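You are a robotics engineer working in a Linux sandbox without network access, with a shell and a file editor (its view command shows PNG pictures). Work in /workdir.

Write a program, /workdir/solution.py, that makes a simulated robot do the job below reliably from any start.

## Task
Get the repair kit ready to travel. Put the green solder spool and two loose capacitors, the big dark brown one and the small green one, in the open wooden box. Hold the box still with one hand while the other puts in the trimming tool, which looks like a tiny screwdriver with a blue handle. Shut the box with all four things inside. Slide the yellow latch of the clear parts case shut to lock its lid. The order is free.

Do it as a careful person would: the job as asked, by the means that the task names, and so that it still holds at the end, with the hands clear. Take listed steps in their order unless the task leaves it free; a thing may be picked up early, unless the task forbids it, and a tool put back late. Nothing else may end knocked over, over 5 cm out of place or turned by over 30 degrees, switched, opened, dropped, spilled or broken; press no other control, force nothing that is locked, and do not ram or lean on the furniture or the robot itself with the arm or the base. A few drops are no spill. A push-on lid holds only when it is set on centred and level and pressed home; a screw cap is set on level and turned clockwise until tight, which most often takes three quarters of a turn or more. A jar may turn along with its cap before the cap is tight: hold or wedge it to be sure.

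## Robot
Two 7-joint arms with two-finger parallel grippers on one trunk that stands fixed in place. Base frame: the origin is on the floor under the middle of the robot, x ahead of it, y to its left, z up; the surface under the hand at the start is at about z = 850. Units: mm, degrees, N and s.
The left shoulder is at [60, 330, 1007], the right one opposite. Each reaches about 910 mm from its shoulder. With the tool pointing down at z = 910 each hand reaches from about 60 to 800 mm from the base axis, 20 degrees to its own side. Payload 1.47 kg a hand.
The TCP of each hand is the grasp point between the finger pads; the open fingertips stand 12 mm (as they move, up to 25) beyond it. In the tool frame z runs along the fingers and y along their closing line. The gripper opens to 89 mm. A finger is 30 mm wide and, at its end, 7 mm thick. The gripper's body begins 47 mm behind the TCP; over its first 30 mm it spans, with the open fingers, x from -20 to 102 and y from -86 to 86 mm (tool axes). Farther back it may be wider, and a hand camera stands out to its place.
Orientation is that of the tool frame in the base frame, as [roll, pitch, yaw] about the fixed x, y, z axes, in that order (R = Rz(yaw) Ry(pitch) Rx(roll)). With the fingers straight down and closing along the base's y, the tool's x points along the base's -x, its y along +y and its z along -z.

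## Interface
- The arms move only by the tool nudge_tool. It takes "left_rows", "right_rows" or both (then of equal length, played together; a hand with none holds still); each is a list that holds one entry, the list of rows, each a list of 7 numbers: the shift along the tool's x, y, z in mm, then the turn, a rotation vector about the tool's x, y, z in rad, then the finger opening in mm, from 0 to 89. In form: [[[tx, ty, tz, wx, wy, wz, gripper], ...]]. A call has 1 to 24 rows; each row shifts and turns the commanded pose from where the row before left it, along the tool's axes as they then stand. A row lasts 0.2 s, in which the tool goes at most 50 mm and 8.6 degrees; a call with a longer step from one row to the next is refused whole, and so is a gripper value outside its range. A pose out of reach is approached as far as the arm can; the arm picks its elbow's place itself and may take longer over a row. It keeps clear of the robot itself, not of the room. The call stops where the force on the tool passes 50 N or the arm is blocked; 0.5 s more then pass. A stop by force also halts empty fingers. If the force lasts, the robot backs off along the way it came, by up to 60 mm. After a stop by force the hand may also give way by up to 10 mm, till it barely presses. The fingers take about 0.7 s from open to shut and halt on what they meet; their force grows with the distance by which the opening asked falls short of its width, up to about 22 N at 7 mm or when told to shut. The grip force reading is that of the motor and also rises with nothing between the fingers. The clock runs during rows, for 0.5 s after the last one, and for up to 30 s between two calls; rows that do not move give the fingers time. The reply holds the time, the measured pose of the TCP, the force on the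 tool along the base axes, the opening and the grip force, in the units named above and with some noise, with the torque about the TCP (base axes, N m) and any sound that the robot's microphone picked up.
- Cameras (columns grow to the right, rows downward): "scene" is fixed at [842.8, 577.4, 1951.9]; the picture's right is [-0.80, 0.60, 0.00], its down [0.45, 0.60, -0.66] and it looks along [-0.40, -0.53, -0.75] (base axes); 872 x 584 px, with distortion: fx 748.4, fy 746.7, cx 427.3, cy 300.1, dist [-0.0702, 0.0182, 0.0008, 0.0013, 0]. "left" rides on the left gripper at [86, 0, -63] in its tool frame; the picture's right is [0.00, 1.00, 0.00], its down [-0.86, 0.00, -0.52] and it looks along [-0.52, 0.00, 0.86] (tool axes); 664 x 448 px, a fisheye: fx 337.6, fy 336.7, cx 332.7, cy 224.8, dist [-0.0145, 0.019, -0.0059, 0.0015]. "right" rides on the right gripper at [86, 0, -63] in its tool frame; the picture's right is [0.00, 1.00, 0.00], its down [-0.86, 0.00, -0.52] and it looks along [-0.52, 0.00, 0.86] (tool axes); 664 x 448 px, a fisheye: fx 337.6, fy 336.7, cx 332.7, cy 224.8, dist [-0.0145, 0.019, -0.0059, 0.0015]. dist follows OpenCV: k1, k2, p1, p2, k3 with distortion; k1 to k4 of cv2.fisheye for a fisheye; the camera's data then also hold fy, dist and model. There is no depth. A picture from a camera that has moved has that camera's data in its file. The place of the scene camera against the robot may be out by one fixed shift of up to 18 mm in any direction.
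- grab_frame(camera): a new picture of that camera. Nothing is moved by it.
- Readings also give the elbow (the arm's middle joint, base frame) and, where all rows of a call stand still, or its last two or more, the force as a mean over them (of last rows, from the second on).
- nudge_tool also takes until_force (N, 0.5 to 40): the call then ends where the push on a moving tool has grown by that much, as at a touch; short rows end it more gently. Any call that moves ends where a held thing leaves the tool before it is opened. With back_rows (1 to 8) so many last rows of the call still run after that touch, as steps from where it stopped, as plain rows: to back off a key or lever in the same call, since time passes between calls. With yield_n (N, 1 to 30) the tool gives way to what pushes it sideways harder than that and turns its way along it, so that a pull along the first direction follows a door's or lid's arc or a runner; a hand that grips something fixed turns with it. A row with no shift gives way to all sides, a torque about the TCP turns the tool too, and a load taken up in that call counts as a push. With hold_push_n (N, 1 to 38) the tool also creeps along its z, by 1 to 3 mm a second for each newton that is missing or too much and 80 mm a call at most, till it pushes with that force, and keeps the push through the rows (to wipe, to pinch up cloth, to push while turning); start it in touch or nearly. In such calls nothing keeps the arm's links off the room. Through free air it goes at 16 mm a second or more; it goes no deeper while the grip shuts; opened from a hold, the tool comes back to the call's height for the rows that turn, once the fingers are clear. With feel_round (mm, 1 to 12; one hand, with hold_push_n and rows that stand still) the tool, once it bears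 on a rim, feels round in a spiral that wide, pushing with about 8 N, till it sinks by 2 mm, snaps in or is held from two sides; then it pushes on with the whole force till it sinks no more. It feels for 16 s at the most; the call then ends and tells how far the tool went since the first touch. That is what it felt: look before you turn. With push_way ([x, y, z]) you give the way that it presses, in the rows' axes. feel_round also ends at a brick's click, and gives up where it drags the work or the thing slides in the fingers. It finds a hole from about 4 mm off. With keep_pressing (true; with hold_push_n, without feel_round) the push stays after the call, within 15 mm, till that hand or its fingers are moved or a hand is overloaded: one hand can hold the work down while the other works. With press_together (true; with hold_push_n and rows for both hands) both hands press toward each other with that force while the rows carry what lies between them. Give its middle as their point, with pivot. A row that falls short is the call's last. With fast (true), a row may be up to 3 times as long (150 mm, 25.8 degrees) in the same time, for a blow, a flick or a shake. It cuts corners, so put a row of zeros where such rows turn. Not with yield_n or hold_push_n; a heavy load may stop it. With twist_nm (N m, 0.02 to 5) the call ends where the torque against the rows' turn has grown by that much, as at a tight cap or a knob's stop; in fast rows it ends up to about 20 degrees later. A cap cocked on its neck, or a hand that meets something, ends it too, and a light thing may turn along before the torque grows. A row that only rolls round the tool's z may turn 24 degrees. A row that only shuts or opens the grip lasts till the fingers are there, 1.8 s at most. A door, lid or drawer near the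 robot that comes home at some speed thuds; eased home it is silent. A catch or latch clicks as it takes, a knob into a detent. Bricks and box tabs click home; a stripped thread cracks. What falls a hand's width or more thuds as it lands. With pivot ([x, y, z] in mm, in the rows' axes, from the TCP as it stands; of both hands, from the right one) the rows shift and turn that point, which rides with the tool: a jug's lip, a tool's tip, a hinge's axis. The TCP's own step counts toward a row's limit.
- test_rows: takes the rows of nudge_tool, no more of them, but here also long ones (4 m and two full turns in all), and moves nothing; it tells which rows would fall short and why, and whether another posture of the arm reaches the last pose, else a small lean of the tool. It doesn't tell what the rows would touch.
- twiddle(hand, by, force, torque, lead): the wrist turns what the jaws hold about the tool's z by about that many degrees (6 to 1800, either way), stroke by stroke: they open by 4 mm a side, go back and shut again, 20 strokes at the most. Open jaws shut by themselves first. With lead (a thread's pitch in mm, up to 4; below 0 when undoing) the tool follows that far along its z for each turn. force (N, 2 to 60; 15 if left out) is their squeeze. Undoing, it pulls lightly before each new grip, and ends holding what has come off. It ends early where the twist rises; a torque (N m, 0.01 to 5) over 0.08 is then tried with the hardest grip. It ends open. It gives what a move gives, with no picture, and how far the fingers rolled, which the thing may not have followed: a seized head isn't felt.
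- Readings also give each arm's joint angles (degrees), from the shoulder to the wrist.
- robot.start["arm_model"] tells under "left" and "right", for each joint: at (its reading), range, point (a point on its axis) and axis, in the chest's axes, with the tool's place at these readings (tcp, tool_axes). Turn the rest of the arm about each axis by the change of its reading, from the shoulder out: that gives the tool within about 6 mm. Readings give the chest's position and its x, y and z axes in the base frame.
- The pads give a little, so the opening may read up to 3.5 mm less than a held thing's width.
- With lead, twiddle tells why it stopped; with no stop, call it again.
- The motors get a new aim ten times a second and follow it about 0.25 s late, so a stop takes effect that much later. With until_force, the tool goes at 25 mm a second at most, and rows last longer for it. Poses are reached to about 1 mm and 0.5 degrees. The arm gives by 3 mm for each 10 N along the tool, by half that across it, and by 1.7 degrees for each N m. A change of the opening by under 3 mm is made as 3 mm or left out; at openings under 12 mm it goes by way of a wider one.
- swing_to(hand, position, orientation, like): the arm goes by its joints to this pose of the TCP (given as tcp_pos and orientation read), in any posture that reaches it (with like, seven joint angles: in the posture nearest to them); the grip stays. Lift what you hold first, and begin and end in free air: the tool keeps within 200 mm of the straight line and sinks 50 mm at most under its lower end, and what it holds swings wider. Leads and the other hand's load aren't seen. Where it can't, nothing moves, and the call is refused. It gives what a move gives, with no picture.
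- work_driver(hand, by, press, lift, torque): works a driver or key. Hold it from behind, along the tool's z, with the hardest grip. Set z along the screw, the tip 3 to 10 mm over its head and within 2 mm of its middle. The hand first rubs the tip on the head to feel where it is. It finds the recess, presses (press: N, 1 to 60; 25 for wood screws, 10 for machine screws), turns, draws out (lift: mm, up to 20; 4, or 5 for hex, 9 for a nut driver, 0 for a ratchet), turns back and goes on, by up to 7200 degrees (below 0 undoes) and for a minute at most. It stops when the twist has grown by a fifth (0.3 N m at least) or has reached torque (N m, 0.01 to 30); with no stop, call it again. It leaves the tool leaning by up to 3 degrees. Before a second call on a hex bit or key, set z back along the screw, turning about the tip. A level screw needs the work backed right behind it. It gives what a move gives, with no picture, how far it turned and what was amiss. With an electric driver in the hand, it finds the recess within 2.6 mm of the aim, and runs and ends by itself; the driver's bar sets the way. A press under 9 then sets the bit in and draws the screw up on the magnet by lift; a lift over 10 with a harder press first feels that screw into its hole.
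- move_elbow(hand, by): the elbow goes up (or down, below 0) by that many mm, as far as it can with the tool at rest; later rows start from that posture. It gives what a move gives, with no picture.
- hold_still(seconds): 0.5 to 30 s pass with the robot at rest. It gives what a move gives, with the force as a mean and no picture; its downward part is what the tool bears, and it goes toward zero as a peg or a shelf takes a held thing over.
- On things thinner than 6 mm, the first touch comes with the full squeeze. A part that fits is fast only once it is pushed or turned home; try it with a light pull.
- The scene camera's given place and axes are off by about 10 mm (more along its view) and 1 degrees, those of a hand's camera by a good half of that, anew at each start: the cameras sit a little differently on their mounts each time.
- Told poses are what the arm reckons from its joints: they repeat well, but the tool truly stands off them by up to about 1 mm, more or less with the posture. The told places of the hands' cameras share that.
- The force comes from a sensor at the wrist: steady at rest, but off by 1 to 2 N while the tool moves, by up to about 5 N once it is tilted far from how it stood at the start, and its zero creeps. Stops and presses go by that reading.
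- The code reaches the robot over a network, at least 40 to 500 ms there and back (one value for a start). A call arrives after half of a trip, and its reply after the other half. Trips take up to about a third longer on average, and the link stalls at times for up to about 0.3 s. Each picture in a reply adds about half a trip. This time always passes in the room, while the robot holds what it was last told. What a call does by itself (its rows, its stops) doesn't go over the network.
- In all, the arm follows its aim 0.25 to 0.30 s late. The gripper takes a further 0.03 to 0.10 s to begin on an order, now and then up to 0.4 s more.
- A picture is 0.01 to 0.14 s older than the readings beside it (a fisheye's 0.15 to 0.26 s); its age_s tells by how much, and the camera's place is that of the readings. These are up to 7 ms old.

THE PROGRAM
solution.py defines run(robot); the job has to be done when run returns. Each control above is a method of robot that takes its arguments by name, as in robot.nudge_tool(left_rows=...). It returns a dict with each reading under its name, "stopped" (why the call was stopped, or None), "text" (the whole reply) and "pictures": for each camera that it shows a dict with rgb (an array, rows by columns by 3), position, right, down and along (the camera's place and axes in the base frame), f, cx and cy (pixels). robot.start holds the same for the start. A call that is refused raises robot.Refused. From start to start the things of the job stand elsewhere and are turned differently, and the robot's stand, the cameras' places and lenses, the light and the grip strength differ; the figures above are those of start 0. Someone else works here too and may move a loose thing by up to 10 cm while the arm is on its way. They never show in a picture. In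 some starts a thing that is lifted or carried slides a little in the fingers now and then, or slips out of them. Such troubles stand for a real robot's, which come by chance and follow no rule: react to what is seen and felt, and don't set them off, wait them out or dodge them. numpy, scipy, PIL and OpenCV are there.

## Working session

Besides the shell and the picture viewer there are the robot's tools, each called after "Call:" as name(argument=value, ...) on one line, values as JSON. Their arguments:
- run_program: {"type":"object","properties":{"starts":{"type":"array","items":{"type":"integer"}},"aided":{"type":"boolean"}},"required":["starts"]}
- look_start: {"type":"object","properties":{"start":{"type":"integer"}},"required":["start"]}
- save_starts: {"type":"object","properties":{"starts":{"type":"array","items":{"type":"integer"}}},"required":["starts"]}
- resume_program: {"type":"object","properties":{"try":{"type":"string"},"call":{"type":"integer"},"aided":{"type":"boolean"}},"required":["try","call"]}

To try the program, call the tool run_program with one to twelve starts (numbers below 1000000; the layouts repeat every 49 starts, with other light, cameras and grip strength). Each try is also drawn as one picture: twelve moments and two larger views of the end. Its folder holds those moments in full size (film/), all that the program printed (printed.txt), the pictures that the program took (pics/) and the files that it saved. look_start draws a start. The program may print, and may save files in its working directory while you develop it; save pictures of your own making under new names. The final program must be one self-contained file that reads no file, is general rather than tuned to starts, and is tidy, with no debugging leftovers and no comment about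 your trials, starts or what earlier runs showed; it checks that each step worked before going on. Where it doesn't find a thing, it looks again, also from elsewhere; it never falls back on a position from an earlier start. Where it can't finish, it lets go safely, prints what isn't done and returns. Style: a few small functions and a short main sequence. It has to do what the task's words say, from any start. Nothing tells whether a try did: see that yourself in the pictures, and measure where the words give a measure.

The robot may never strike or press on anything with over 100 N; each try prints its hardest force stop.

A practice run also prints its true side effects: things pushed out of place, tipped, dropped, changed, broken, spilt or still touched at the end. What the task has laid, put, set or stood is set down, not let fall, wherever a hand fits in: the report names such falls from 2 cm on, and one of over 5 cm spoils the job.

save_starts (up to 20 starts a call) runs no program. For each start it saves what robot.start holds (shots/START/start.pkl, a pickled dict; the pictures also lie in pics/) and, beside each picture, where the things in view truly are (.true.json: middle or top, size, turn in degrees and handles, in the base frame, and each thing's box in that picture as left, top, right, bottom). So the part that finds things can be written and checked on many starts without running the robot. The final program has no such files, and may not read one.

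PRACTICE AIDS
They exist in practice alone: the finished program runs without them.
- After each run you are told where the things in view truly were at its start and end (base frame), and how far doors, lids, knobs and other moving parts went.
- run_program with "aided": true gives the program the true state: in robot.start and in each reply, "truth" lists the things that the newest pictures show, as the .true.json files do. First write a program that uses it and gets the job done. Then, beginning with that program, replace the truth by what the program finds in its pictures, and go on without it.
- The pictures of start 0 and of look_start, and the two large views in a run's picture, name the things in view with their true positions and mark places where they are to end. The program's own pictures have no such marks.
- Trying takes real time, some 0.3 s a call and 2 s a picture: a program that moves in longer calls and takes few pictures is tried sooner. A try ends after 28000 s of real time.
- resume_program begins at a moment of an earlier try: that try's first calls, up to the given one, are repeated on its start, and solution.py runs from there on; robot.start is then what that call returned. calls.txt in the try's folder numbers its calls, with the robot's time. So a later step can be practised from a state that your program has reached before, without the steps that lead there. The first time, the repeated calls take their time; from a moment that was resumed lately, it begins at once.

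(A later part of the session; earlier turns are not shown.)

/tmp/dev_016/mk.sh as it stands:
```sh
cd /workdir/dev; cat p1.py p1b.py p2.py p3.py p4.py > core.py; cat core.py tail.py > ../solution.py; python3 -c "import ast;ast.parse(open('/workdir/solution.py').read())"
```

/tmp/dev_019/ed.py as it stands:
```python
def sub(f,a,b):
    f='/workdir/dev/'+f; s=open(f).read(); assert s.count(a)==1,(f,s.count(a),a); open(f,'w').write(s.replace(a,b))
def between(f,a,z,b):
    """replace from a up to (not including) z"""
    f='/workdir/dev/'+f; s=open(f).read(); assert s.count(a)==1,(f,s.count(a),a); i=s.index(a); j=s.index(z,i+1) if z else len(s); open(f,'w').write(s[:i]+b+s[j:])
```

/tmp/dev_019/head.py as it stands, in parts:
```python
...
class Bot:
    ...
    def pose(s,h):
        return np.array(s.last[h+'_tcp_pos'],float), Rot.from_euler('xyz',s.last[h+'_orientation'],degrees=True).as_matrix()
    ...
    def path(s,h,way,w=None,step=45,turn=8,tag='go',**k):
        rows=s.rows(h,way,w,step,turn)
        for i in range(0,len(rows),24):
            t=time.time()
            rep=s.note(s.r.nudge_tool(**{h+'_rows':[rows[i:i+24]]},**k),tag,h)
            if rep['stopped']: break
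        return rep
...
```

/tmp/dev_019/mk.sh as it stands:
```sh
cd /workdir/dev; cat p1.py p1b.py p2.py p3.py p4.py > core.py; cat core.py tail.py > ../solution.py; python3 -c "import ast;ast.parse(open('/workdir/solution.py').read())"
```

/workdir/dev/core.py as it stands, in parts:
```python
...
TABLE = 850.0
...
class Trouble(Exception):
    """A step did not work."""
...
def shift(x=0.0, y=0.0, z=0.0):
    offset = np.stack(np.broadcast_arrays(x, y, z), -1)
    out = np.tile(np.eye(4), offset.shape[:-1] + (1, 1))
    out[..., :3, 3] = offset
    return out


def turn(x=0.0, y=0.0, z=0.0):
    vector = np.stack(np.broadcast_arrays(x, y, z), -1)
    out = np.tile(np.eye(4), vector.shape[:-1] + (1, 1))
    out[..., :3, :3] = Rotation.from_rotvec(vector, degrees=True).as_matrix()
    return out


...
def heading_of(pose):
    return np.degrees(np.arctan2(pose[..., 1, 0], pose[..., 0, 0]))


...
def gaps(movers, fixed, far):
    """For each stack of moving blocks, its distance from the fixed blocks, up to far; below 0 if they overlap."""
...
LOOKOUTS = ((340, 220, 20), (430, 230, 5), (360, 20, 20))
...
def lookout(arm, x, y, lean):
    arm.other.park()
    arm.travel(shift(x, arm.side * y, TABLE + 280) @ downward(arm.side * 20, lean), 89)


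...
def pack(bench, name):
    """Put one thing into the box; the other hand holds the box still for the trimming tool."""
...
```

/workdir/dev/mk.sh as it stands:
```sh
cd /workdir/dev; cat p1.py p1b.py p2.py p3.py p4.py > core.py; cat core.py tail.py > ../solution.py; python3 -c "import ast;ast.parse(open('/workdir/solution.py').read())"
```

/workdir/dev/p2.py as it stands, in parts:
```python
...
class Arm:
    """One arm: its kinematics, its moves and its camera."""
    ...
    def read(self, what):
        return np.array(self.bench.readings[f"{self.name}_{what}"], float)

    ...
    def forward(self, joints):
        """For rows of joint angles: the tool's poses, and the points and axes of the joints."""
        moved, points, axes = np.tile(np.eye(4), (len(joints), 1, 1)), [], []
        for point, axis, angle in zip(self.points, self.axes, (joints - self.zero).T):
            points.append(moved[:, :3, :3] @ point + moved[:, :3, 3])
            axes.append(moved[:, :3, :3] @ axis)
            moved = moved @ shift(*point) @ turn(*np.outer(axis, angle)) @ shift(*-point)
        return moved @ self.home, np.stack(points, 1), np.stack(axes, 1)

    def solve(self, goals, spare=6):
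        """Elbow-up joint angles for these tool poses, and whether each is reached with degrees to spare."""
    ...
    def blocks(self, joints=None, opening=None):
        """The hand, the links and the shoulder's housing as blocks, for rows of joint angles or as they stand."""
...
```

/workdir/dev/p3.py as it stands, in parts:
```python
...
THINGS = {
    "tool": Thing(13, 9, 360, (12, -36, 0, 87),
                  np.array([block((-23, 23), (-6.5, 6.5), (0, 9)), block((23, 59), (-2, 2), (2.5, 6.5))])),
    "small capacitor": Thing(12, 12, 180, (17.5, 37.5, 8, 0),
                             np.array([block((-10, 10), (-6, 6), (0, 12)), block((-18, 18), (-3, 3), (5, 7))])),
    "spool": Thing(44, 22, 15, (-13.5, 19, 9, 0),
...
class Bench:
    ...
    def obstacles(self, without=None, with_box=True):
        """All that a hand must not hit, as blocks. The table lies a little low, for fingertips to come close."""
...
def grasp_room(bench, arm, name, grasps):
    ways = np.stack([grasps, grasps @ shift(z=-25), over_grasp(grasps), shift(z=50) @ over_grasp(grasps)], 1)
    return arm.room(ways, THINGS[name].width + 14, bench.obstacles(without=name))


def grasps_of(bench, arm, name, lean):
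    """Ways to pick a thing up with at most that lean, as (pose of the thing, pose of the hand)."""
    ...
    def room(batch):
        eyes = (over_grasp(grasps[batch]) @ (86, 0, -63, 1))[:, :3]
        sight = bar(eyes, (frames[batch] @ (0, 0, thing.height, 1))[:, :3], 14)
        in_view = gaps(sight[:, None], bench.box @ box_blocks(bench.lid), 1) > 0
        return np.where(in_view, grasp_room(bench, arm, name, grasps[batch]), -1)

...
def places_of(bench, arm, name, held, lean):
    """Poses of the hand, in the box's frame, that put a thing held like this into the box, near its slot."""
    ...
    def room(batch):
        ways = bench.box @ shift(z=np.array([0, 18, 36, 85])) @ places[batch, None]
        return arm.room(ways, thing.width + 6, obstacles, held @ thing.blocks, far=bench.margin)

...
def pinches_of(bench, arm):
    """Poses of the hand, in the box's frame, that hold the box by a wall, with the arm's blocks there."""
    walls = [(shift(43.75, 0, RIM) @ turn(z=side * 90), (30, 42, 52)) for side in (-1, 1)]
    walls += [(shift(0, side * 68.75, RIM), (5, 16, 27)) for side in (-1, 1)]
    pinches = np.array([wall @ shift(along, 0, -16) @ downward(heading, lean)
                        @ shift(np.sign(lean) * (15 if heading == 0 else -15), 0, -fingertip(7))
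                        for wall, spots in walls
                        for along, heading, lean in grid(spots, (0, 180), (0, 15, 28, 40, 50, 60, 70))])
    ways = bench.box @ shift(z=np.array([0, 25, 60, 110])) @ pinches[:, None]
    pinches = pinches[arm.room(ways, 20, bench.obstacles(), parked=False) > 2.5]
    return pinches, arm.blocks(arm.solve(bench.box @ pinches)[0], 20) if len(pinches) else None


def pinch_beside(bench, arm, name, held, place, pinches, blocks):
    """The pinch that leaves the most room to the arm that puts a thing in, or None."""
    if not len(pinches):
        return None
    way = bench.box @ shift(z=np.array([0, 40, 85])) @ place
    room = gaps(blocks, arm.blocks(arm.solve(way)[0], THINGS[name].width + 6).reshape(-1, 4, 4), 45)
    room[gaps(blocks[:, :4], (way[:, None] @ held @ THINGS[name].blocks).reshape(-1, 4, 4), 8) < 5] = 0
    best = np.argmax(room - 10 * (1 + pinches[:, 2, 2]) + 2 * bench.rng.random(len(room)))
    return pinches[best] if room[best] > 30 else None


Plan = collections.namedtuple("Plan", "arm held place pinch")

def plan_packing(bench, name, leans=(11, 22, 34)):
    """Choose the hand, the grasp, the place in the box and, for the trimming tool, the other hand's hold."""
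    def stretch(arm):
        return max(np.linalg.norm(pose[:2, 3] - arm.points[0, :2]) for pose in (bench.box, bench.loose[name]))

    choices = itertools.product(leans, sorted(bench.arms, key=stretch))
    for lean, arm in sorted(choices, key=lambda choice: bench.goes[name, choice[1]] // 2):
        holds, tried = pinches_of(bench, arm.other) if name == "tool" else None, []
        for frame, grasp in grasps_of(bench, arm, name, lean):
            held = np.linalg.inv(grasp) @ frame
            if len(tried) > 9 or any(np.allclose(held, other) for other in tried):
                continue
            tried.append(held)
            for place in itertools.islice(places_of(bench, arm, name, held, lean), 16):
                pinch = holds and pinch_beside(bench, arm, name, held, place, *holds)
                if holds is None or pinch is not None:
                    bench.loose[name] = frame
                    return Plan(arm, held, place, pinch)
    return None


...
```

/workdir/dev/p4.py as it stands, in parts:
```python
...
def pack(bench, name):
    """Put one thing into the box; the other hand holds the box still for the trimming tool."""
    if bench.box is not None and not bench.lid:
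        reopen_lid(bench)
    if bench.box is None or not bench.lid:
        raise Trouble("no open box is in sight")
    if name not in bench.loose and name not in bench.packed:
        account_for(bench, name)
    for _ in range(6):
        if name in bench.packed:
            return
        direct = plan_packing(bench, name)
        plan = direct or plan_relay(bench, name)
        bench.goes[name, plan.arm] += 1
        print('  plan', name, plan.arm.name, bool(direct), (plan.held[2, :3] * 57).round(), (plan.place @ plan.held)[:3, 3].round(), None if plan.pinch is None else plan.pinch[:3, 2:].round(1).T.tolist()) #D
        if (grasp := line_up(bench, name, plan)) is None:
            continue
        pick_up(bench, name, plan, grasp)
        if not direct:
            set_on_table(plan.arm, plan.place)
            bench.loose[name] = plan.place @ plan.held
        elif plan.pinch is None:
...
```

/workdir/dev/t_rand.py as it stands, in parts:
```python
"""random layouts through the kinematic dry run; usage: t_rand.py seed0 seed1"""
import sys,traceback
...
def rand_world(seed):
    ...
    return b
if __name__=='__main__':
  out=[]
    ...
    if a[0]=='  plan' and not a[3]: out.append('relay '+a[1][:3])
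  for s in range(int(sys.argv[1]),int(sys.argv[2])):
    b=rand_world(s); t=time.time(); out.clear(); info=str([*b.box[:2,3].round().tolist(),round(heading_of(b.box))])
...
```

```bash
cd /workdir/dev; cat > /tmp/e.py <<'E'
import sys; sys.path.insert(0,'/workdir/dev')
from ed import *
between('p3.py','def plan_packing',None,'''def plan_place(bench, arm, name, held, lean):
    """Where a thing held like this goes in the box and, for the trimming tool, the other hand's hold; or None."""
    holds = pinches_of(bench, arm.other) if name == "tool" else None
    for place in itertools.islice(places_of(bench, arm, name, held, lean), 2 * lean):
        pinch = holds and pinch_beside(bench, arm, name, held, place, *holds)
        if holds is None or pinch is not None:
            return Plan(arm, held, place, pinch)
    return None


def plan_packing(bench, name, known):
    """Choose the hand, the grasp and the place for a thing, or None; known keeps the places worked out so far."""
    def stretch(arm):
        return max(np.linalg.norm(pose[:2, 3] - arm.points[0, :2]) for pose in (bench.box, bench.loose[name]))

    choices = itertools.product((11, 22, 34), sorted(bench.arms, key=stretch))
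    for lean, arm in sorted(choices, key=lambda choice: bench.goes[name, choice[1]] // 2):
        for frame, grasp in itertools.islice(grasps_of(bench, arm, name, lean), 30):
            held = np.linalg.inv(grasp) @ frame
            key = lean, arm, *held.round(2).flat
            if key not in known:
                known[key] = plan_place(bench, arm, name, held, lean)
            if known[key]:
                bench.loose[name] = frame
                return known[key]
    return None


def plan_relay(bench, name, known):
    """A grasp and a free spot on the table from where the thing can then be packed."""
    start, thing = bench.loose[name], THINGS[name]
    spots = bench.rng.uniform((bench.edge + 70, -250, 0), (480, 250, 360), (600, 3))
    spots = shift(spots[:, 0], spots[:, 1], TABLE) @ turn(z=spots[:, 2])
    around = gaps(spots[:, None] @ thing.blocks, bench.obstacles(without=name)[1:], 80)
    costs = np.linalg.norm(spots[:, :2, 3] - (360, 0), axis=1) / 4 - around
    options = [(arm, frame, np.linalg.inv(grasp) @ frame) for lean in (11, 34) for arm in bench.arms[::-1]
               for frame, grasp in itertools.islice(grasps_of(bench, arm, name, lean), 1)]
    for arm, frame, held in options:
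        usable = (around > 30) & (grasp_room(bench, arm, name, spots @ np.linalg.inv(held)) > 3)
        for spot in spots[usable][np.argsort(costs[usable])[:8]]:
            bench.loose[name] = spot
            packable = plan_packing(bench, name, known)
            bench.loose[name] = frame if packable else start
            if packable:
                return Plan(arm, held, spot @ np.linalg.inv(held), None)
    raise Trouble(f"no way to get the {name} into the box")
''')
sub('p3.py','arm.room(ways, 20, bench.obstacles(), parked=False)','arm.room(ways, 20, bench.obstacles(without="tool"), parked=False)')
sub('p4.py','''    for _ in range(6):
        if name in bench.packed:
            return
        direct = plan_packing(bench, name)
        plan = direct or plan_relay(bench, name)
''','''    known = {}
    for _ in range(6):
        if name in bench.packed:
            return
        direct = plan_packing(bench, name, known)
        plan = direct or plan_relay(bench, name, known)
''')
sub('t_rand.py','for s in range(int(sys.argv[1]),int(sys.argv[2])):','for s in range(int(sys.argv[1]),int(sys.argv[2])) if len(sys.argv)==3 else map(int,sys.argv[1:]):')
E
python3 /tmp/e.py; sh mk.sh; export OMP_NUM_THREADS=1 OPENBLAS_NUM_THREADS=1; (timeout 560 python3 t_rand.py 10 19 25 29 31 > /tmp/r0.txt 2>&1 &) ; timeout 560 python3 t_rand.py 52 58 66 67 68 69 70 71 72 73 > /tmp/r1.txt 2>&1; sleep 5; cat /tmp/r0.txt /tmp/r1.txt
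```

```text
10 [348.0, 219.0, -92] 112s
19 [374.0, 188.0, 22] 39s
25 [306.0, -6.0, 132] 30s relay too
29 [253.0, 187.0, 95] 29s TROUBLE no free way for the right hand too ['pack', 'put_in', 'travel']
31 [397.0, 235.0, 64] 30s
52 [502.0, 136.0, 2] 12s relay too
58 [486.0, 164.0, 50] 25s relay too
66 [291.0, 157.0, 158] 126s relay too
67 [447.0, 252.0, 128] 3s
68 [378.0, 221.0, -135] 3s
69 [397.0, 216.0, -95] 31s
70 [443.0, 205.0, 6] 4s
71 [358.0, 174.0, -131] 40s
72 [336.0, 231.0, 41] 48s relay too
73 [375.0, 183.0, -5] 5s
```

```bash
cd /workdir/dev; cat > t_r5.py <<'E'
import sys,cv2
src=open('t_rand.py').read(); exec(src[:src.index("if __name__")])
goals=[]; r0=Arm.route
def route(s,g): goals.append((s,g)); return r0(s,g)
Arm.route=route
b=rand_world(int(sys.argv[1]))
try:
    for a in b.arms: lookout(a,*LOOKOUTS[-1])
    for k in THINGS: pack(b,k)
except Trouble: pass
print=_print
a,g=goals[-1]
print('from',a.aim[:3,3],heading_of(a.aim),a.read('joint angles'),'to',g[:3,3],heading_of(g),g[:3,2]*100,a.solve(g[None])[0]); o=a.other
print('other',o.aim[:3,3],o.aim[:3,2]*100,o.read('joint angles'))
for z in (0,20,40,80,120,160):
    w=(shift(z=z)@g)[None]
    print(z,a.room(w[None],13,b.obstacles(),far=30,spare=0,parked=False),gaps(w[:,None]@a.load,np.r_[b.obstacles(),o.blocks()[0]],30),gaps(a.blocks(a.solve(w)[0]),o.blocks()[0],60))
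E
python3 t_r5.py 29
```

```text
 | too r from [ 250. -397.  936.] -38.22193406748303 [-27. -26.   0. 146.   6.  89.  10.] to [293. 204. 946.] 7.650936212666596 [-45.  -4. -89.] [[58. 38.  0. 68. 21. 91. 48.]]
other [184. 186. 904.] [   0.   -0. -100.] [ 49. -62.   0. 171.   0.  71. 145.]
0 [21.] [12.] [35.]
20 [30.] [-2.] [31.]
40 [30.] [-10.] [31.]
80 [30.] [-12.] [27.]
120 [30.] [-17.] [27.]
160 [-99.] [-6.] [18.]
```

```bash
cd /workdir/dev; python3 - <<'E'
from ed import *
sub('p3.py','gaps(blocks[:, :4], (way','gaps(blocks, (way')
E
sh mk.sh; export OMP_NUM_THREADS=1 OPENBLAS_NUM_THREADS=1; (timeout 570 python3 t_rand.py 29 10 19 31 66 69 71 72 74 75 76 77 78 79 > /tmp/r0.txt 2>&1 &) ; timeout 570 python3 t_route.py | sed 's/ r18/ /g; s/  */ /g'; cat /tmp/r0.txt
```

```text
 0 | too r /80/-70/0.0 | sma l /0/-210/0.2 | spo r /0/-210/0.0 | big r /120/-70/0.0 7s
 2 | too r /0/0/0.5 /120/-70/0.0 | sma r /160/0/0.2 | spo l /80/-70/0.2 | big l /80/-70/0.5 11s
 3 | too l /0/0/0.5 /40/0/0.5 | sma r /0/0/0.5 | spo l /0/0/0.5 | big r /0/0/0.5 9s
 4 | too r /0/70/0.5 | sma r /0/70/0.2 | spo r /0/70/0.5 | big l /0/0/0.5 31s
 5 | too r /0/0/0.5 | sma r /0/0/0.5 | spo r /0/0/0.5 | big l /0/-140/0.5 5s
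 6 | too r /0/-140/0.0 | sma r /0/-210/0.2 | spo l /120/-140/0.0 | big r /0/-140/0.2 6s
 7 | too r /0/140/0.2 | sma r /40/210/0.2 | spo r /0/70/0.2 | big r /0/70/0.2 7s
 8 | too r /80/70/0.2 | sma r /0/210/0.2 | spo l /0/140/0.0 | big l /120/140/0.0 33s
 9 | too r /0/0/0.5 | sma r /0/-70/0.5 | spo r /0/-70/0.2 | big r /0/0/0.5 4s
10 | too r /0/70/0.5 | sma r /0/140/0.5 | spo l /0/70/0.2 | big l /0/70/0.2 9s
12 | too r /0/-70/0.5 | sma l /0/-70/0.5 | spo l /0/-70/0.5 | big r /0/-70/0.5 7s
13 | too r /0/-70/0.5 | sma r /0/-70/0.5 | spo l /0/-70/0.5 | big l /0/0/0.5 8s
14 | too r /40/0/0.5 /40/70/0.2 | sma l /0/0/0.5 | spo l /0/0/0.5 | big l /0/0/0.5 16s
15 | too r /0/-70/0.0 | sma r /0/-140/0.2 | spo l /160/0/0.0 | big l /0/-140/0.5 7s
16 | too r /0/0/0.5 /200/0/0.0 | sma r /0/-70/0.5 | spo r /0/-140/0.2 | big r /0/-140/0.2 32s
17 | too r relay /0/0/0.5 | too l /0/210/0.2 r6/80/-140/0.0 | sma l /0/0/0.5 | spo l /0/0/0.5 | big l /0/0/0.5 47s
18 | too r /0/0/0.5 | sma r /0/0/0.5 | spo l /0/0/0.5 | big l /0/0/0.5 4s
19 | too r /0/0/0.5 /40/70/0.5 | sma r /0/0/0.5 | spo r /0/0/0.5 | big l /0/0/0.5 12s
20 | too r /0/70/0.2 | sma r /0/0/0.5 | spo l /0/0/0.5 | big l /0/0/0.5 4s
21 | too l /0/140/0.2 /40/-140/0.0 | sma r /40/0/0.5 | spo l /0/0/0.5 | big l /0/0/0.5 28s
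22 | too l /0/0/0.5 /40/0/0.5 | sma r /40/0/0.5 | spo l /0/0/0.5 | big l /0/-140/0.0 6s
23 | too r /0/0/0.5 | sma r /0/0/0.5 | spo l /0/0/0.5 | big l /0/0/0.5 4s
24 | too r /120/-70/0.2 | sma l /0/-140/0.2 | spo l /0/-210/0.2 | big l /0/-140/0.2 56s
25 | too r /40/-70/0.2 | sma r /0/-140/0.2 | spo l /0/-210/0.2 | big l /80/-70/0.5 6s
26 | too r /0/70/0.2 | sma r /0/70/0.2 | spo l /0/70/0.2 | big l /0/70/0.2 7s
27 | too r relay /0/70/0.5 | too r /0/-70/0.5 /160/0/0.2 | sma r /0/-140/0.2 | spo r /0/140/0.0 | big l /40/140/0.5 24s
28 | too r /40/-70/0.2 | sma r /160/70/0.0 | spo l /0/-70/0.0 | big l /0/-70/0.2 12s
29 | too l /40/210/0.2 /40/-140/0.0 | sma l /0/0/0.5 | spo l /0/0/0.5 | big l /0/0/0.5 10s
29 [253.0, 187.0, 95] 129s TROUBLE no way to get the tool into the box too ['pack']
10 [348.0, 219.0, -92] 108s
19 [374.0, 188.0, 22] 36s
31 [397.0, 235.0, 64] 40s
```

```bash
cd /workdir/dev; pkill -f t_rand.py; cat /tmp/r0.txt; sh mk.sh; grep -c "reopen_lid\|def plan_place" ../solution.py; ls ../runs | tail -3
```

```text
29 [253.0, 187.0, 95] 129s TROUBLE no way to get the tool into the box too ['pack']
10 [348.0, 219.0, -92] 108s
19 [374.0, 188.0, 22] 36s
31 [397.0, 235.0, 64] 40s
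66 [291.0, 157.0, 158] 132s relay too
69 [397.0, 216.0, -95] 33s
71 [358.0, 174.0, -131] 42s
72 [336.0, 231.0, 41] 40s relay too
3
020_start65
021_start5
022_start28
```

Call:
run_program(starts=[22,28,30,31,32,33])

```text
start 22: the program ran to its end; ended at 344 s after 150 calls; force stops 0; side effects: none; picture: runs/023_start22/film.png
truly, at the start (base frame, mm): solder spool middle [348.0, -48.0, 861.0], turned 152.0 degrees; wooden box top [418.0, 234.0, 860.0], turned 167.0 degrees; 4700 microfarad radial capacitor middle [411.0, 86.0, 859.0], turned 179.0 degrees; wooden box middle [418.0, 234.0, 873.0], turned 167.0 degrees; 470 microfarad 50 volt radial capacitor middle [230.0, -369.0, 856.0], turned 80.0 degrees; trimming tool middle [324.0, -229.0, 854.0], turned -36.0 degrees; wooden box lid middle [480.0, 219.0, 942.0], turned to 105.0 degrees (shut 0.0, open 105.0); case latch middle [624.0, -249.0, 907.0], slid to 0.0 (shut 12.0, open 0.0); 1000 microfarad axial capacitor middle [475.0, -48.0, 857.0], turned -27.0 degrees; 1000 microfarad axial capacitor middle [500.0, -84.0, 857.0], turned -14.0 degrees; 1000 microfarad axial capacitor middle [498.0, -64.0, 858.0], turned -14.0 degrees; 1000 microfarad axial capacitor middle [478.0, -15.0, 862.0], turned 22.0 degrees; 1000 microfarad axial capacitor middle [489.0, -28.0, 857.0], turned -160.0 degrees; 1000 microfarad axial capacitor middle [523.0, -119.0, 857.0], turned -26.0 degrees; 1000 microfarad axial capacitor middle [526.0, -104.0, 860.0], turned 157.0 degrees; 1000 microfarad axial capacitor middle [524.0, -75.0, 857.0], turned -25.0 degrees
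truly, at the end (base frame, mm): solder spool middle [430.0, 212.0, 871.0], turned 19.0 degrees; wooden box top [422.0, 233.0, 860.0], turned 166.0 degrees; 4700 microfarad radial capacitor middle [444.0, 261.0, 869.0], turned -22.0 degrees; wooden box middle [422.0, 233.0, 873.0], turned 166.0 degrees; 470 microfarad 50 volt radial capacitor middle [399.0, 201.0, 866.0], turned -13.0 degrees; trimming tool middle [414.0, 257.0, 864.0], turned -106.0 degrees; wooden box lid middle [422.0, 233.0, 900.0], turned to -0.0 degrees (shut 0.0, open 105.0); case latch middle [640.0, -251.0, 907.0], slid to 12.5 (shut 12.0, open 0.0)
truly, parts that move: wooden box lid turns from 0 (shut) to 105 (open) degrees: 105 at the start, -0 to 105 on the way, -0 at the end; case latch slides from 12 (shut) to 0 (open) mm: 0 at the start, 0 to 12.5 on the way, 12.5 at the end; tester switch slides from 0 (shut) to 14 (open) mm: 0 at the start, 0 to 0 on the way, 0 at the end; tester start key slides from 0 (shut) to 2 (open) mm: -0 at the start, -0 to -0 on the way, -0 at the end; tester dial turns from 0 (shut) to 120 (open) degrees: 0 at the start, 0 to 0 on the way, 0 at the end; tester cover turns from 0 (shut) to 100 (open) degrees: -0 at the start, -0 to -0 on the way, -0 at the end; parts case lid turns from 0 (shut) to 180 (open) degrees: -0 at the start, -0 to -0 on the way, -0 at the end
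The repair kit is ready to travel.
cpu 16 calls 151

start 28: the program ran to its end; ended at 370 s after 189 calls; force stops 0; side effects: none; picture: runs/023_start28/film.png
truly, at the start (base frame, mm): solder spool middle [346.0, -115.0, 861.0], turned 107.0 degrees; wooden box top [256.0, 178.0, 860.0], turned 148.0 degrees; 4700 microfarad radial capacitor middle [330.0, -50.0, 859.0], turned 29.0 degrees; wooden box middle [256.0, 178.0, 873.0], turned 148.0 degrees; 470 microfarad 50 volt radial capacitor middle [240.0, -249.0, 856.0], turned -7.0 degrees; trimming tool middle [402.0, -171.0, 854.0], turned 5.0 degrees; wooden box lid middle [311.0, 145.0, 942.0], turned to 105.0 degrees (shut 0.0, open 105.0); case latch middle [574.0, -249.0, 907.0], slid to 0.0 (shut 12.0, open 0.0); 1000 microfarad axial capacitor middle [450.0, -84.0, 857.0], turned -14.0 degrees; 1000 microfarad axial capacitor middle [473.0, -119.0, 857.0], turned -26.0 degrees; 1000 microfarad axial capacitor middle [425.0, -48.0, 857.0], turned -27.0 degrees; 1000 microfarad axial capacitor middle [448.0, -64.0, 858.0], turned -14.0 degrees; 1000 microfarad axial capacitor middle [476.0, -104.0, 860.0], turned 157.0 degrees; 1000 microfarad axial capacitor middle [492.0, -135.0, 860.0], turned 46.0 degrees; 1000 microfarad axial capacitor middle [474.0, -75.0, 857.0], turned -25.0 degrees; film capacitor middle [486.0, -194.0, 854.0], turned -136.0 degrees
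truly, at the end (base frame, mm): solder spool middle [277.0, 188.0, 871.0], turned -61.0 degrees; wooden box middle [256.0, 179.0, 873.0], turned 148.0 degrees; 470 microfarad 50 volt radial capacitor middle [257.0, 237.0, 866.0], turned -169.0 degrees; trimming tool middle [234.0, 164.0, 864.0], turned 59.0 degrees; wooden box lid middle [255.0, 180.0, 900.0], turned to -0.0 degrees (shut 0.0, open 105.0); case latch middle [590.0, -252.0, 907.0], slid to 12.5 (shut 12.0, open 0.0); parts scale tare button middle [439.0, 745.0, 869.0], slid to -0.0 (shut 0.0, open 2.0); alcohol pump dish middle [400.0, -1050.0, 929.0], slid to -0.0 (shut 0.0, open 7.0)
truly, parts that move: wooden box lid turns from 0 (shut) to 105 (open) degrees: 105 at the start, -0 to 105 on the way, -0 at the end; case latch slides from 12 (shut) to 0 (open) mm: 0 at the start, 0 to 12.5 on the way, 12.5 at the end; parts scale tare button slides from 0 (shut) to 2 (open) mm: -0 at the start, -0 to -0 on the way, -0 at the end; tester switch slides from 0 (shut) to 14 (open) mm: 0 at the start, 0 to 0 on the way, 0 at the end; tester start key slides from 0 (shut) to 2 (open) mm: -0 at the start, -0 to -0 on the way, -0 at the end; parts case lid turns from 0 (shut) to 180 (open) degrees: -0 at the start, -0 to -0 on the way, -0 at the end; alcohol pump dish slides from 0 (shut) to 7 (open) mm: -0 at the start, -0 to -0 on the way, -0 at the end
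pack: no free way for the right hand
The repair kit is ready to travel.
cpu 35 calls 190

start 30: the program ran to its end; ended at 289 s after 148 calls; force stops 0; side effects: none; picture: runs/023_start30/film.png
truly, at the start (base frame, mm): solder spool middle [425.0, -178.0, 861.0], turned -30.0 degrees; wooden box top [365.0, 27.0, 860.0], turned -174.0 degrees; 4700 microfarad radial capacitor middle [279.0, 85.0, 859.0], turned -108.0 degrees; wooden box middle [365.0, 27.0, 873.0], turned -174.0 degrees; 470 microfarad 50 volt radial capacitor middle [265.0, -262.0, 856.0], turned 27.0 degrees; trimming tool middle [394.0, -113.0, 854.0], turned -21.0 degrees; wooden box lid middle [429.0, 34.0, 942.0], turned to 105.0 degrees (shut 0.0, open 105.0); case latch middle [624.0, -299.0, 907.0], slid to 0.0 (shut 12.0, open 0.0); empty label core middle [350.0, -410.0, 863.0], turned -90.0 degrees; 1000 microfarad axial capacitor middle [475.0, -98.0, 857.0], turned -27.0 degrees; 1000 microfarad axial capacitor middle [500.0, -134.0, 857.0], turned -14.0 degrees; 1000 microfarad axial capacitor middle [498.0, -114.0, 858.0], turned -14.0 degrees; 1000 microfarad axial capacitor middle [523.0, -169.0, 857.0], turned -26.0 degrees; 1000 microfarad axial capacitor middle [526.0, -154.0, 860.0], turned 157.0 degrees; film capacitor middle [536.0, -244.0, 854.0], turned -136.0 degrees; 1000 microfarad axial capacitor middle [542.0, -185.0, 860.0], turned 46.0 degrees
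truly, at the end (base frame, mm): solder spool middle [376.0, 46.0, 871.0], turned 124.0 degrees; wooden box top [367.0, 27.0, 860.0], turned -174.0 degrees; 4700 microfarad radial capacitor middle [377.0, -5.0, 869.0], turned -175.0 degrees; wooden box middle [367.0, 27.0, 873.0], turned -174.0 degrees; 470 microfarad 50 volt radial capacitor middle [341.0, 63.0, 866.0], turned -175.0 degrees; trimming tool middle [356.0, 5.0, 864.0], turned 99.0 degrees; wooden box lid middle [366.0, 28.0, 900.0], turned to -0.0 degrees (shut 0.0, open 105.0); case latch middle [640.0, -301.0, 907.0], slid to 12.5 (shut 12.0, open 0.0)
truly, parts that move: wooden box lid turns from 0 (shut) to 105 (open) degrees: 105 at the start, -0 to 105 on the way, -0 at the end; case latch slides from 12 (shut) to 0 (open) mm: 0 at the start, 0 to 12.5 on the way, 12.5 at the end; tester switch slides from 0 (shut) to 14 (open) mm: 0 at the start, 0 to 0 on the way, 0 at the end; tester start key slides from 0 (shut) to 2 (open) mm: -0 at the start, -0 to -0 on the way, -0 at the end; tester dial turns from 0 (shut) to 120 (open) degrees: 0 at the start, 0 to 0 on the way, 0 at the end; parts case lid turns from 0 (shut) to 180 (open) degrees: -0 at the start, -0 to -0 on the way, -0 at the end
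The repair kit is ready to travel.
cpu 16 calls 149

start 31: the program ran to its end; ended at 298 s after 148 calls; force stops 0; side effects: none; picture: runs/023_start31/film.png
truly, at the start (base frame, mm): solder spool middle [356.0, 7.0, 861.0], turned -64.0 degrees; wooden box top [406.0, 184.0, 860.0], turned -170.0 degrees; 4700 microfarad radial capacitor middle [334.0, -183.0, 859.0], turned -152.0 degrees; wooden box middle [406.0, 184.0, 873.0], turned -170.0 degrees; 470 microfarad 50 volt radial capacitor middle [254.0, -216.0, 856.0], turned -178.0 degrees; trimming tool middle [325.0, -110.0, 854.0], turned 64.0 degrees; wooden box lid middle [469.0, 196.0, 942.0], turned to 105.0 degrees (shut 0.0, open 105.0); case latch middle [624.0, -199.0, 907.0], slid to 0.0 (shut 12.0, open 0.0); 1000 microfarad axial capacitor middle [500.0, -34.0, 857.0], turned -14.0 degrees; 1000 microfarad axial capacitor middle [475.0, 2.0, 857.0], turned -27.0 degrees; 1000 microfarad axial capacitor middle [523.0, -69.0, 857.0], turned -26.0 degrees; 1000 microfarad axial capacitor middle [498.0, -14.0, 858.0], turned -14.0 degrees; 1000 microfarad axial capacitor middle [526.0, -54.0, 860.0], turned 157.0 degrees; 1000 microfarad axial capacitor middle [542.0, -85.0, 860.0], turned 46.0 degrees; film capacitor middle [536.0, -144.0, 854.0], turned -136.0 degrees; 1000 microfarad axial capacitor middle [524.0, -25.0, 857.0], turned -25.0 degrees
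truly, at the end (base frame, mm): solder spool middle [424.0, 166.0, 871.0], turned 172.0 degrees; wooden box top [407.0, 184.0, 860.0], turned -170.0 degrees; 4700 microfarad radial capacitor middle [408.0, 219.0, 869.0], turned -169.0 degrees; wooden box middle [407.0, 184.0, 873.0], turned -170.0 degrees; 470 microfarad 50 volt radial capacitor middle [399.0, 144.0, 866.0], turned 10.0 degrees; trimming tool middle [390.0, 203.0, 864.0], turned -82.0 degrees; wooden box lid middle [406.0, 184.0, 900.0], turned to -0.0 degrees (shut 0.0, open 105.0); case latch middle [640.0, -201.0, 907.0], slid to 12.5 (shut 12.0, open 0.0); alcohol pump dish middle [450.0, -1000.0, 929.0], slid to -0.0 (shut 0.0, open 7.0)
truly, parts that move: wooden box lid turns from 0 (shut) to 105 (open) degrees: 105 at the start, -0 to 105 on the way, -0 at the end; case latch slides from 12 (shut) to 0 (open) mm: 0 at the start, 0 to 12.5 on the way, 12.5 at the end; alcohol pump dish slides from 0 (shut) to 7 (open) mm: -0 at the start, -0 to -0 on the way, -0 at the end; tester switch slides from 0 (shut) to 14 (open) mm: 0 at the start, 0 to 0 on the way, 0 at the end; tester start key slides from 0 (shut) to 2 (open) mm: -0 at the start, -0 to -0 on the way, -0 at the end; tester dial turns from 0 (shut) to 120 (open) degrees: 0 at the start, 0 to 0 on the way, 0 at the end; tester cover turns from 0 (shut) to 100 (open) degrees: -0 at the start, -0 to -0 on the way, -0 at the end; parts case lid turns from 0 (shut) to 180 (open) degrees: -0 at the start, -0 to -0 on the way, -0 at the end
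The repair kit is ready to travel.
cpu 15 calls 149

start 32: the program ran to its end; ended at 297 s after 151 calls; force stops 0; side effects: none; picture: runs/023_start32/film.png
truly, at the start (base frame, mm): solder spool middle [327.0, -136.0, 861.0], turned -106.0 degrees; wooden box top [412.0, 99.0, 860.0], turned 86.0 degrees; 4700 microfarad radial capacitor middle [385.0, -256.0, 859.0], turned -145.0 degrees; wooden box middle [412.0, 99.0, 873.0], turned 86.0 degrees; 470 microfarad 50 volt radial capacitor middle [228.0, -273.0, 856.0], turned -109.0 degrees; trimming tool middle [401.0, -172.0, 854.0], turned -122.0 degrees; wooden box lid middle [408.0, 35.0, 942.0], turned to 105.0 degrees (shut 0.0, open 105.0); case latch middle [624.0, -249.0, 907.0], slid to 0.0 (shut 12.0, open 0.0); empty label core middle [350.0, -360.0, 863.0], turned -90.0 degrees; 1000 microfarad axial capacitor middle [478.0, -15.0, 862.0], turned 22.0 degrees; 1000 microfarad axial capacitor middle [510.0, 3.0, 858.0], turned 33.0 degrees; 1000 microfarad axial capacitor middle [489.0, -28.0, 857.0], turned -160.0 degrees; 1000 microfarad axial capacitor middle [475.0, -48.0, 857.0], turned -27.0 degrees; 1000 microfarad axial capacitor middle [521.0, -11.0, 857.0], turned 30.0 degrees; 1000 microfarad axial capacitor middle [542.0, 26.0, 860.0], turned 29.0 degrees; 1000 microfarad axial capacitor middle [511.0, -38.0, 857.0], turned 44.0 degrees
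truly, at the end (base frame, mm): solder spool middle [393.0, 85.0, 871.0], turned 45.0 degrees; wooden box top [412.0, 99.0, 860.0], turned 86.0 degrees; 4700 microfarad radial capacitor middle [445.0, 82.0, 869.0], turned -95.0 degrees; wooden box middle [412.0, 99.0, 873.0], turned 86.0 degrees; 470 microfarad 50 volt radial capacitor middle [375.0, 115.0, 866.0], turned -94.0 degrees; trimming tool middle [434.0, 111.0, 864.0], turned 173.0 degrees; wooden box lid middle [413.0, 99.0, 900.0], turned to -0.0 degrees (shut 0.0, open 105.0); case latch middle [639.0, -251.0, 907.0], slid to 12.5 (shut 12.0, open 0.0)
truly, parts that move: wooden box lid turns from 0 (shut) to 105 (open) degrees: 105 at the start, -0 to 105 on the way, -0 at the end; case latch slides from 12 (shut) to 0 (open) mm: 0 at the start, 0 to 12.5 on the way, 12.5 at the end; tester switch slides from 0 (shut) to 14 (open) mm: 0 at the start, 0 to 0 on the way, 0 at the end; parts case lid turns from 0 (shut) to 180 (open) degrees: -0 at the start, -0 to -0 on the way, -0 at the end
The repair kit is ready to travel.
cpu 16 calls 152

start 33: the program ran to its end; ended at 457 s after 231 calls; force stops 0; side effects: none; picture: runs/023_start33/film.png
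truly, at the start (base frame, mm): solder spool middle [202.0, -208.0, 861.0], turned 44.0 degrees; wooden box top [380.0, 176.0, 860.0], turned 145.0 degrees; 4700 microfarad radial capacitor middle [369.0, -7.0, 859.0], turned 145.0 degrees; wooden box middle [380.0, 176.0, 873.0], turned 145.0 degrees; 470 microfarad 50 volt radial capacitor middle [180.0, 73.0, 856.0], turned 155.0 degrees; trimming tool middle [415.0, -176.0, 854.0], turned 4.0 degrees; wooden box lid middle [432.0, 139.0, 942.0], turned to 105.0 degrees (shut 0.0, open 105.0); case latch middle [574.0, -249.0, 907.0], slid to 0.0 (shut 12.0, open 0.0); 1000 microfarad axial capacitor middle [450.0, -84.0, 857.0], turned -14.0 degrees; 1000 microfarad axial capacitor middle [473.0, -119.0, 857.0], turned -26.0 degrees; 1000 microfarad axial capacitor middle [425.0, -48.0, 857.0], turned -27.0 degrees; 1000 microfarad axial capacitor middle [448.0, -64.0, 858.0], turned -14.0 degrees; 1000 microfarad axial capacitor middle [476.0, -104.0, 860.0], turned 157.0 degrees; 1000 microfarad axial capacitor middle [492.0, -135.0, 860.0], turned 46.0 degrees; 1000 microfarad axial capacitor middle [474.0, -75.0, 857.0], turned -25.0 degrees; film capacitor middle [486.0, -194.0, 854.0], turned -136.0 degrees
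truly, at the end (base frame, mm): solder spool middle [404.0, 182.0, 872.0], turned -177.0 degrees; wooden box top [380.0, 176.0, 860.0], turned 144.0 degrees; 4700 microfarad radial capacitor middle [373.0, 139.0, 872.0], turned -47.0 degrees; wooden box middle [380.0, 176.0, 873.0], turned 144.0 degrees; 470 microfarad 50 volt radial capacitor middle [390.0, 215.0, 866.0], turned -35.0 degrees; trimming tool middle [360.0, 165.0, 865.0], turned 49.0 degrees; wooden box lid middle [380.0, 176.0, 900.0], turned to -0.0 degrees (shut 0.0, open 105.0); case latch middle [589.0, -252.0, 907.0], slid to 12.5 (shut 12.0, open 0.0); parts scale tare button middle [439.0, 745.0, 869.0], slid to -0.0 (shut 0.0, open 2.0); alcohol pump dish middle [400.0, -1050.0, 929.0], slid to -0.0 (shut 0.0, open 7.0)
truly, parts that move: wooden box lid turns from 0 (shut) to 105 (open) degrees: 105 at the start, -0 to 105 on the way, -0 at the end; case latch slides from 12 (shut) to 0 (open) mm: 0 at the start, 0 to 12.5 on the way, 12.5 at the end; parts scale tare button slides from 0 (shut) to 2 (open) mm: -0 at the start, -0 to -0 on the way, -0 at the end; tester switch slides from 0 (shut) to 14 (open) mm: 0 at the start, 0 to 0 on the way, 0 at the end; tester start key slides from 0 (shut) to 2 (open) mm: -0 at the start, -0 to -0 on the way, -0 at the end; alcohol pump dish slides from 0 (shut) to 7 (open) mm: -0 at the start, -0 to -0 on the way, -0 at the end; parts case lid turns from 0 (shut) to 180 (open) degrees: -0 at the start, -0 to -0 on the way, -0 at the end
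pack: the left hand did not get there (None)
pack: the left hand did not get there (None)
pack: the spool is not where it was
The repair kit is ready to travel.
cpu 54 calls 232
```

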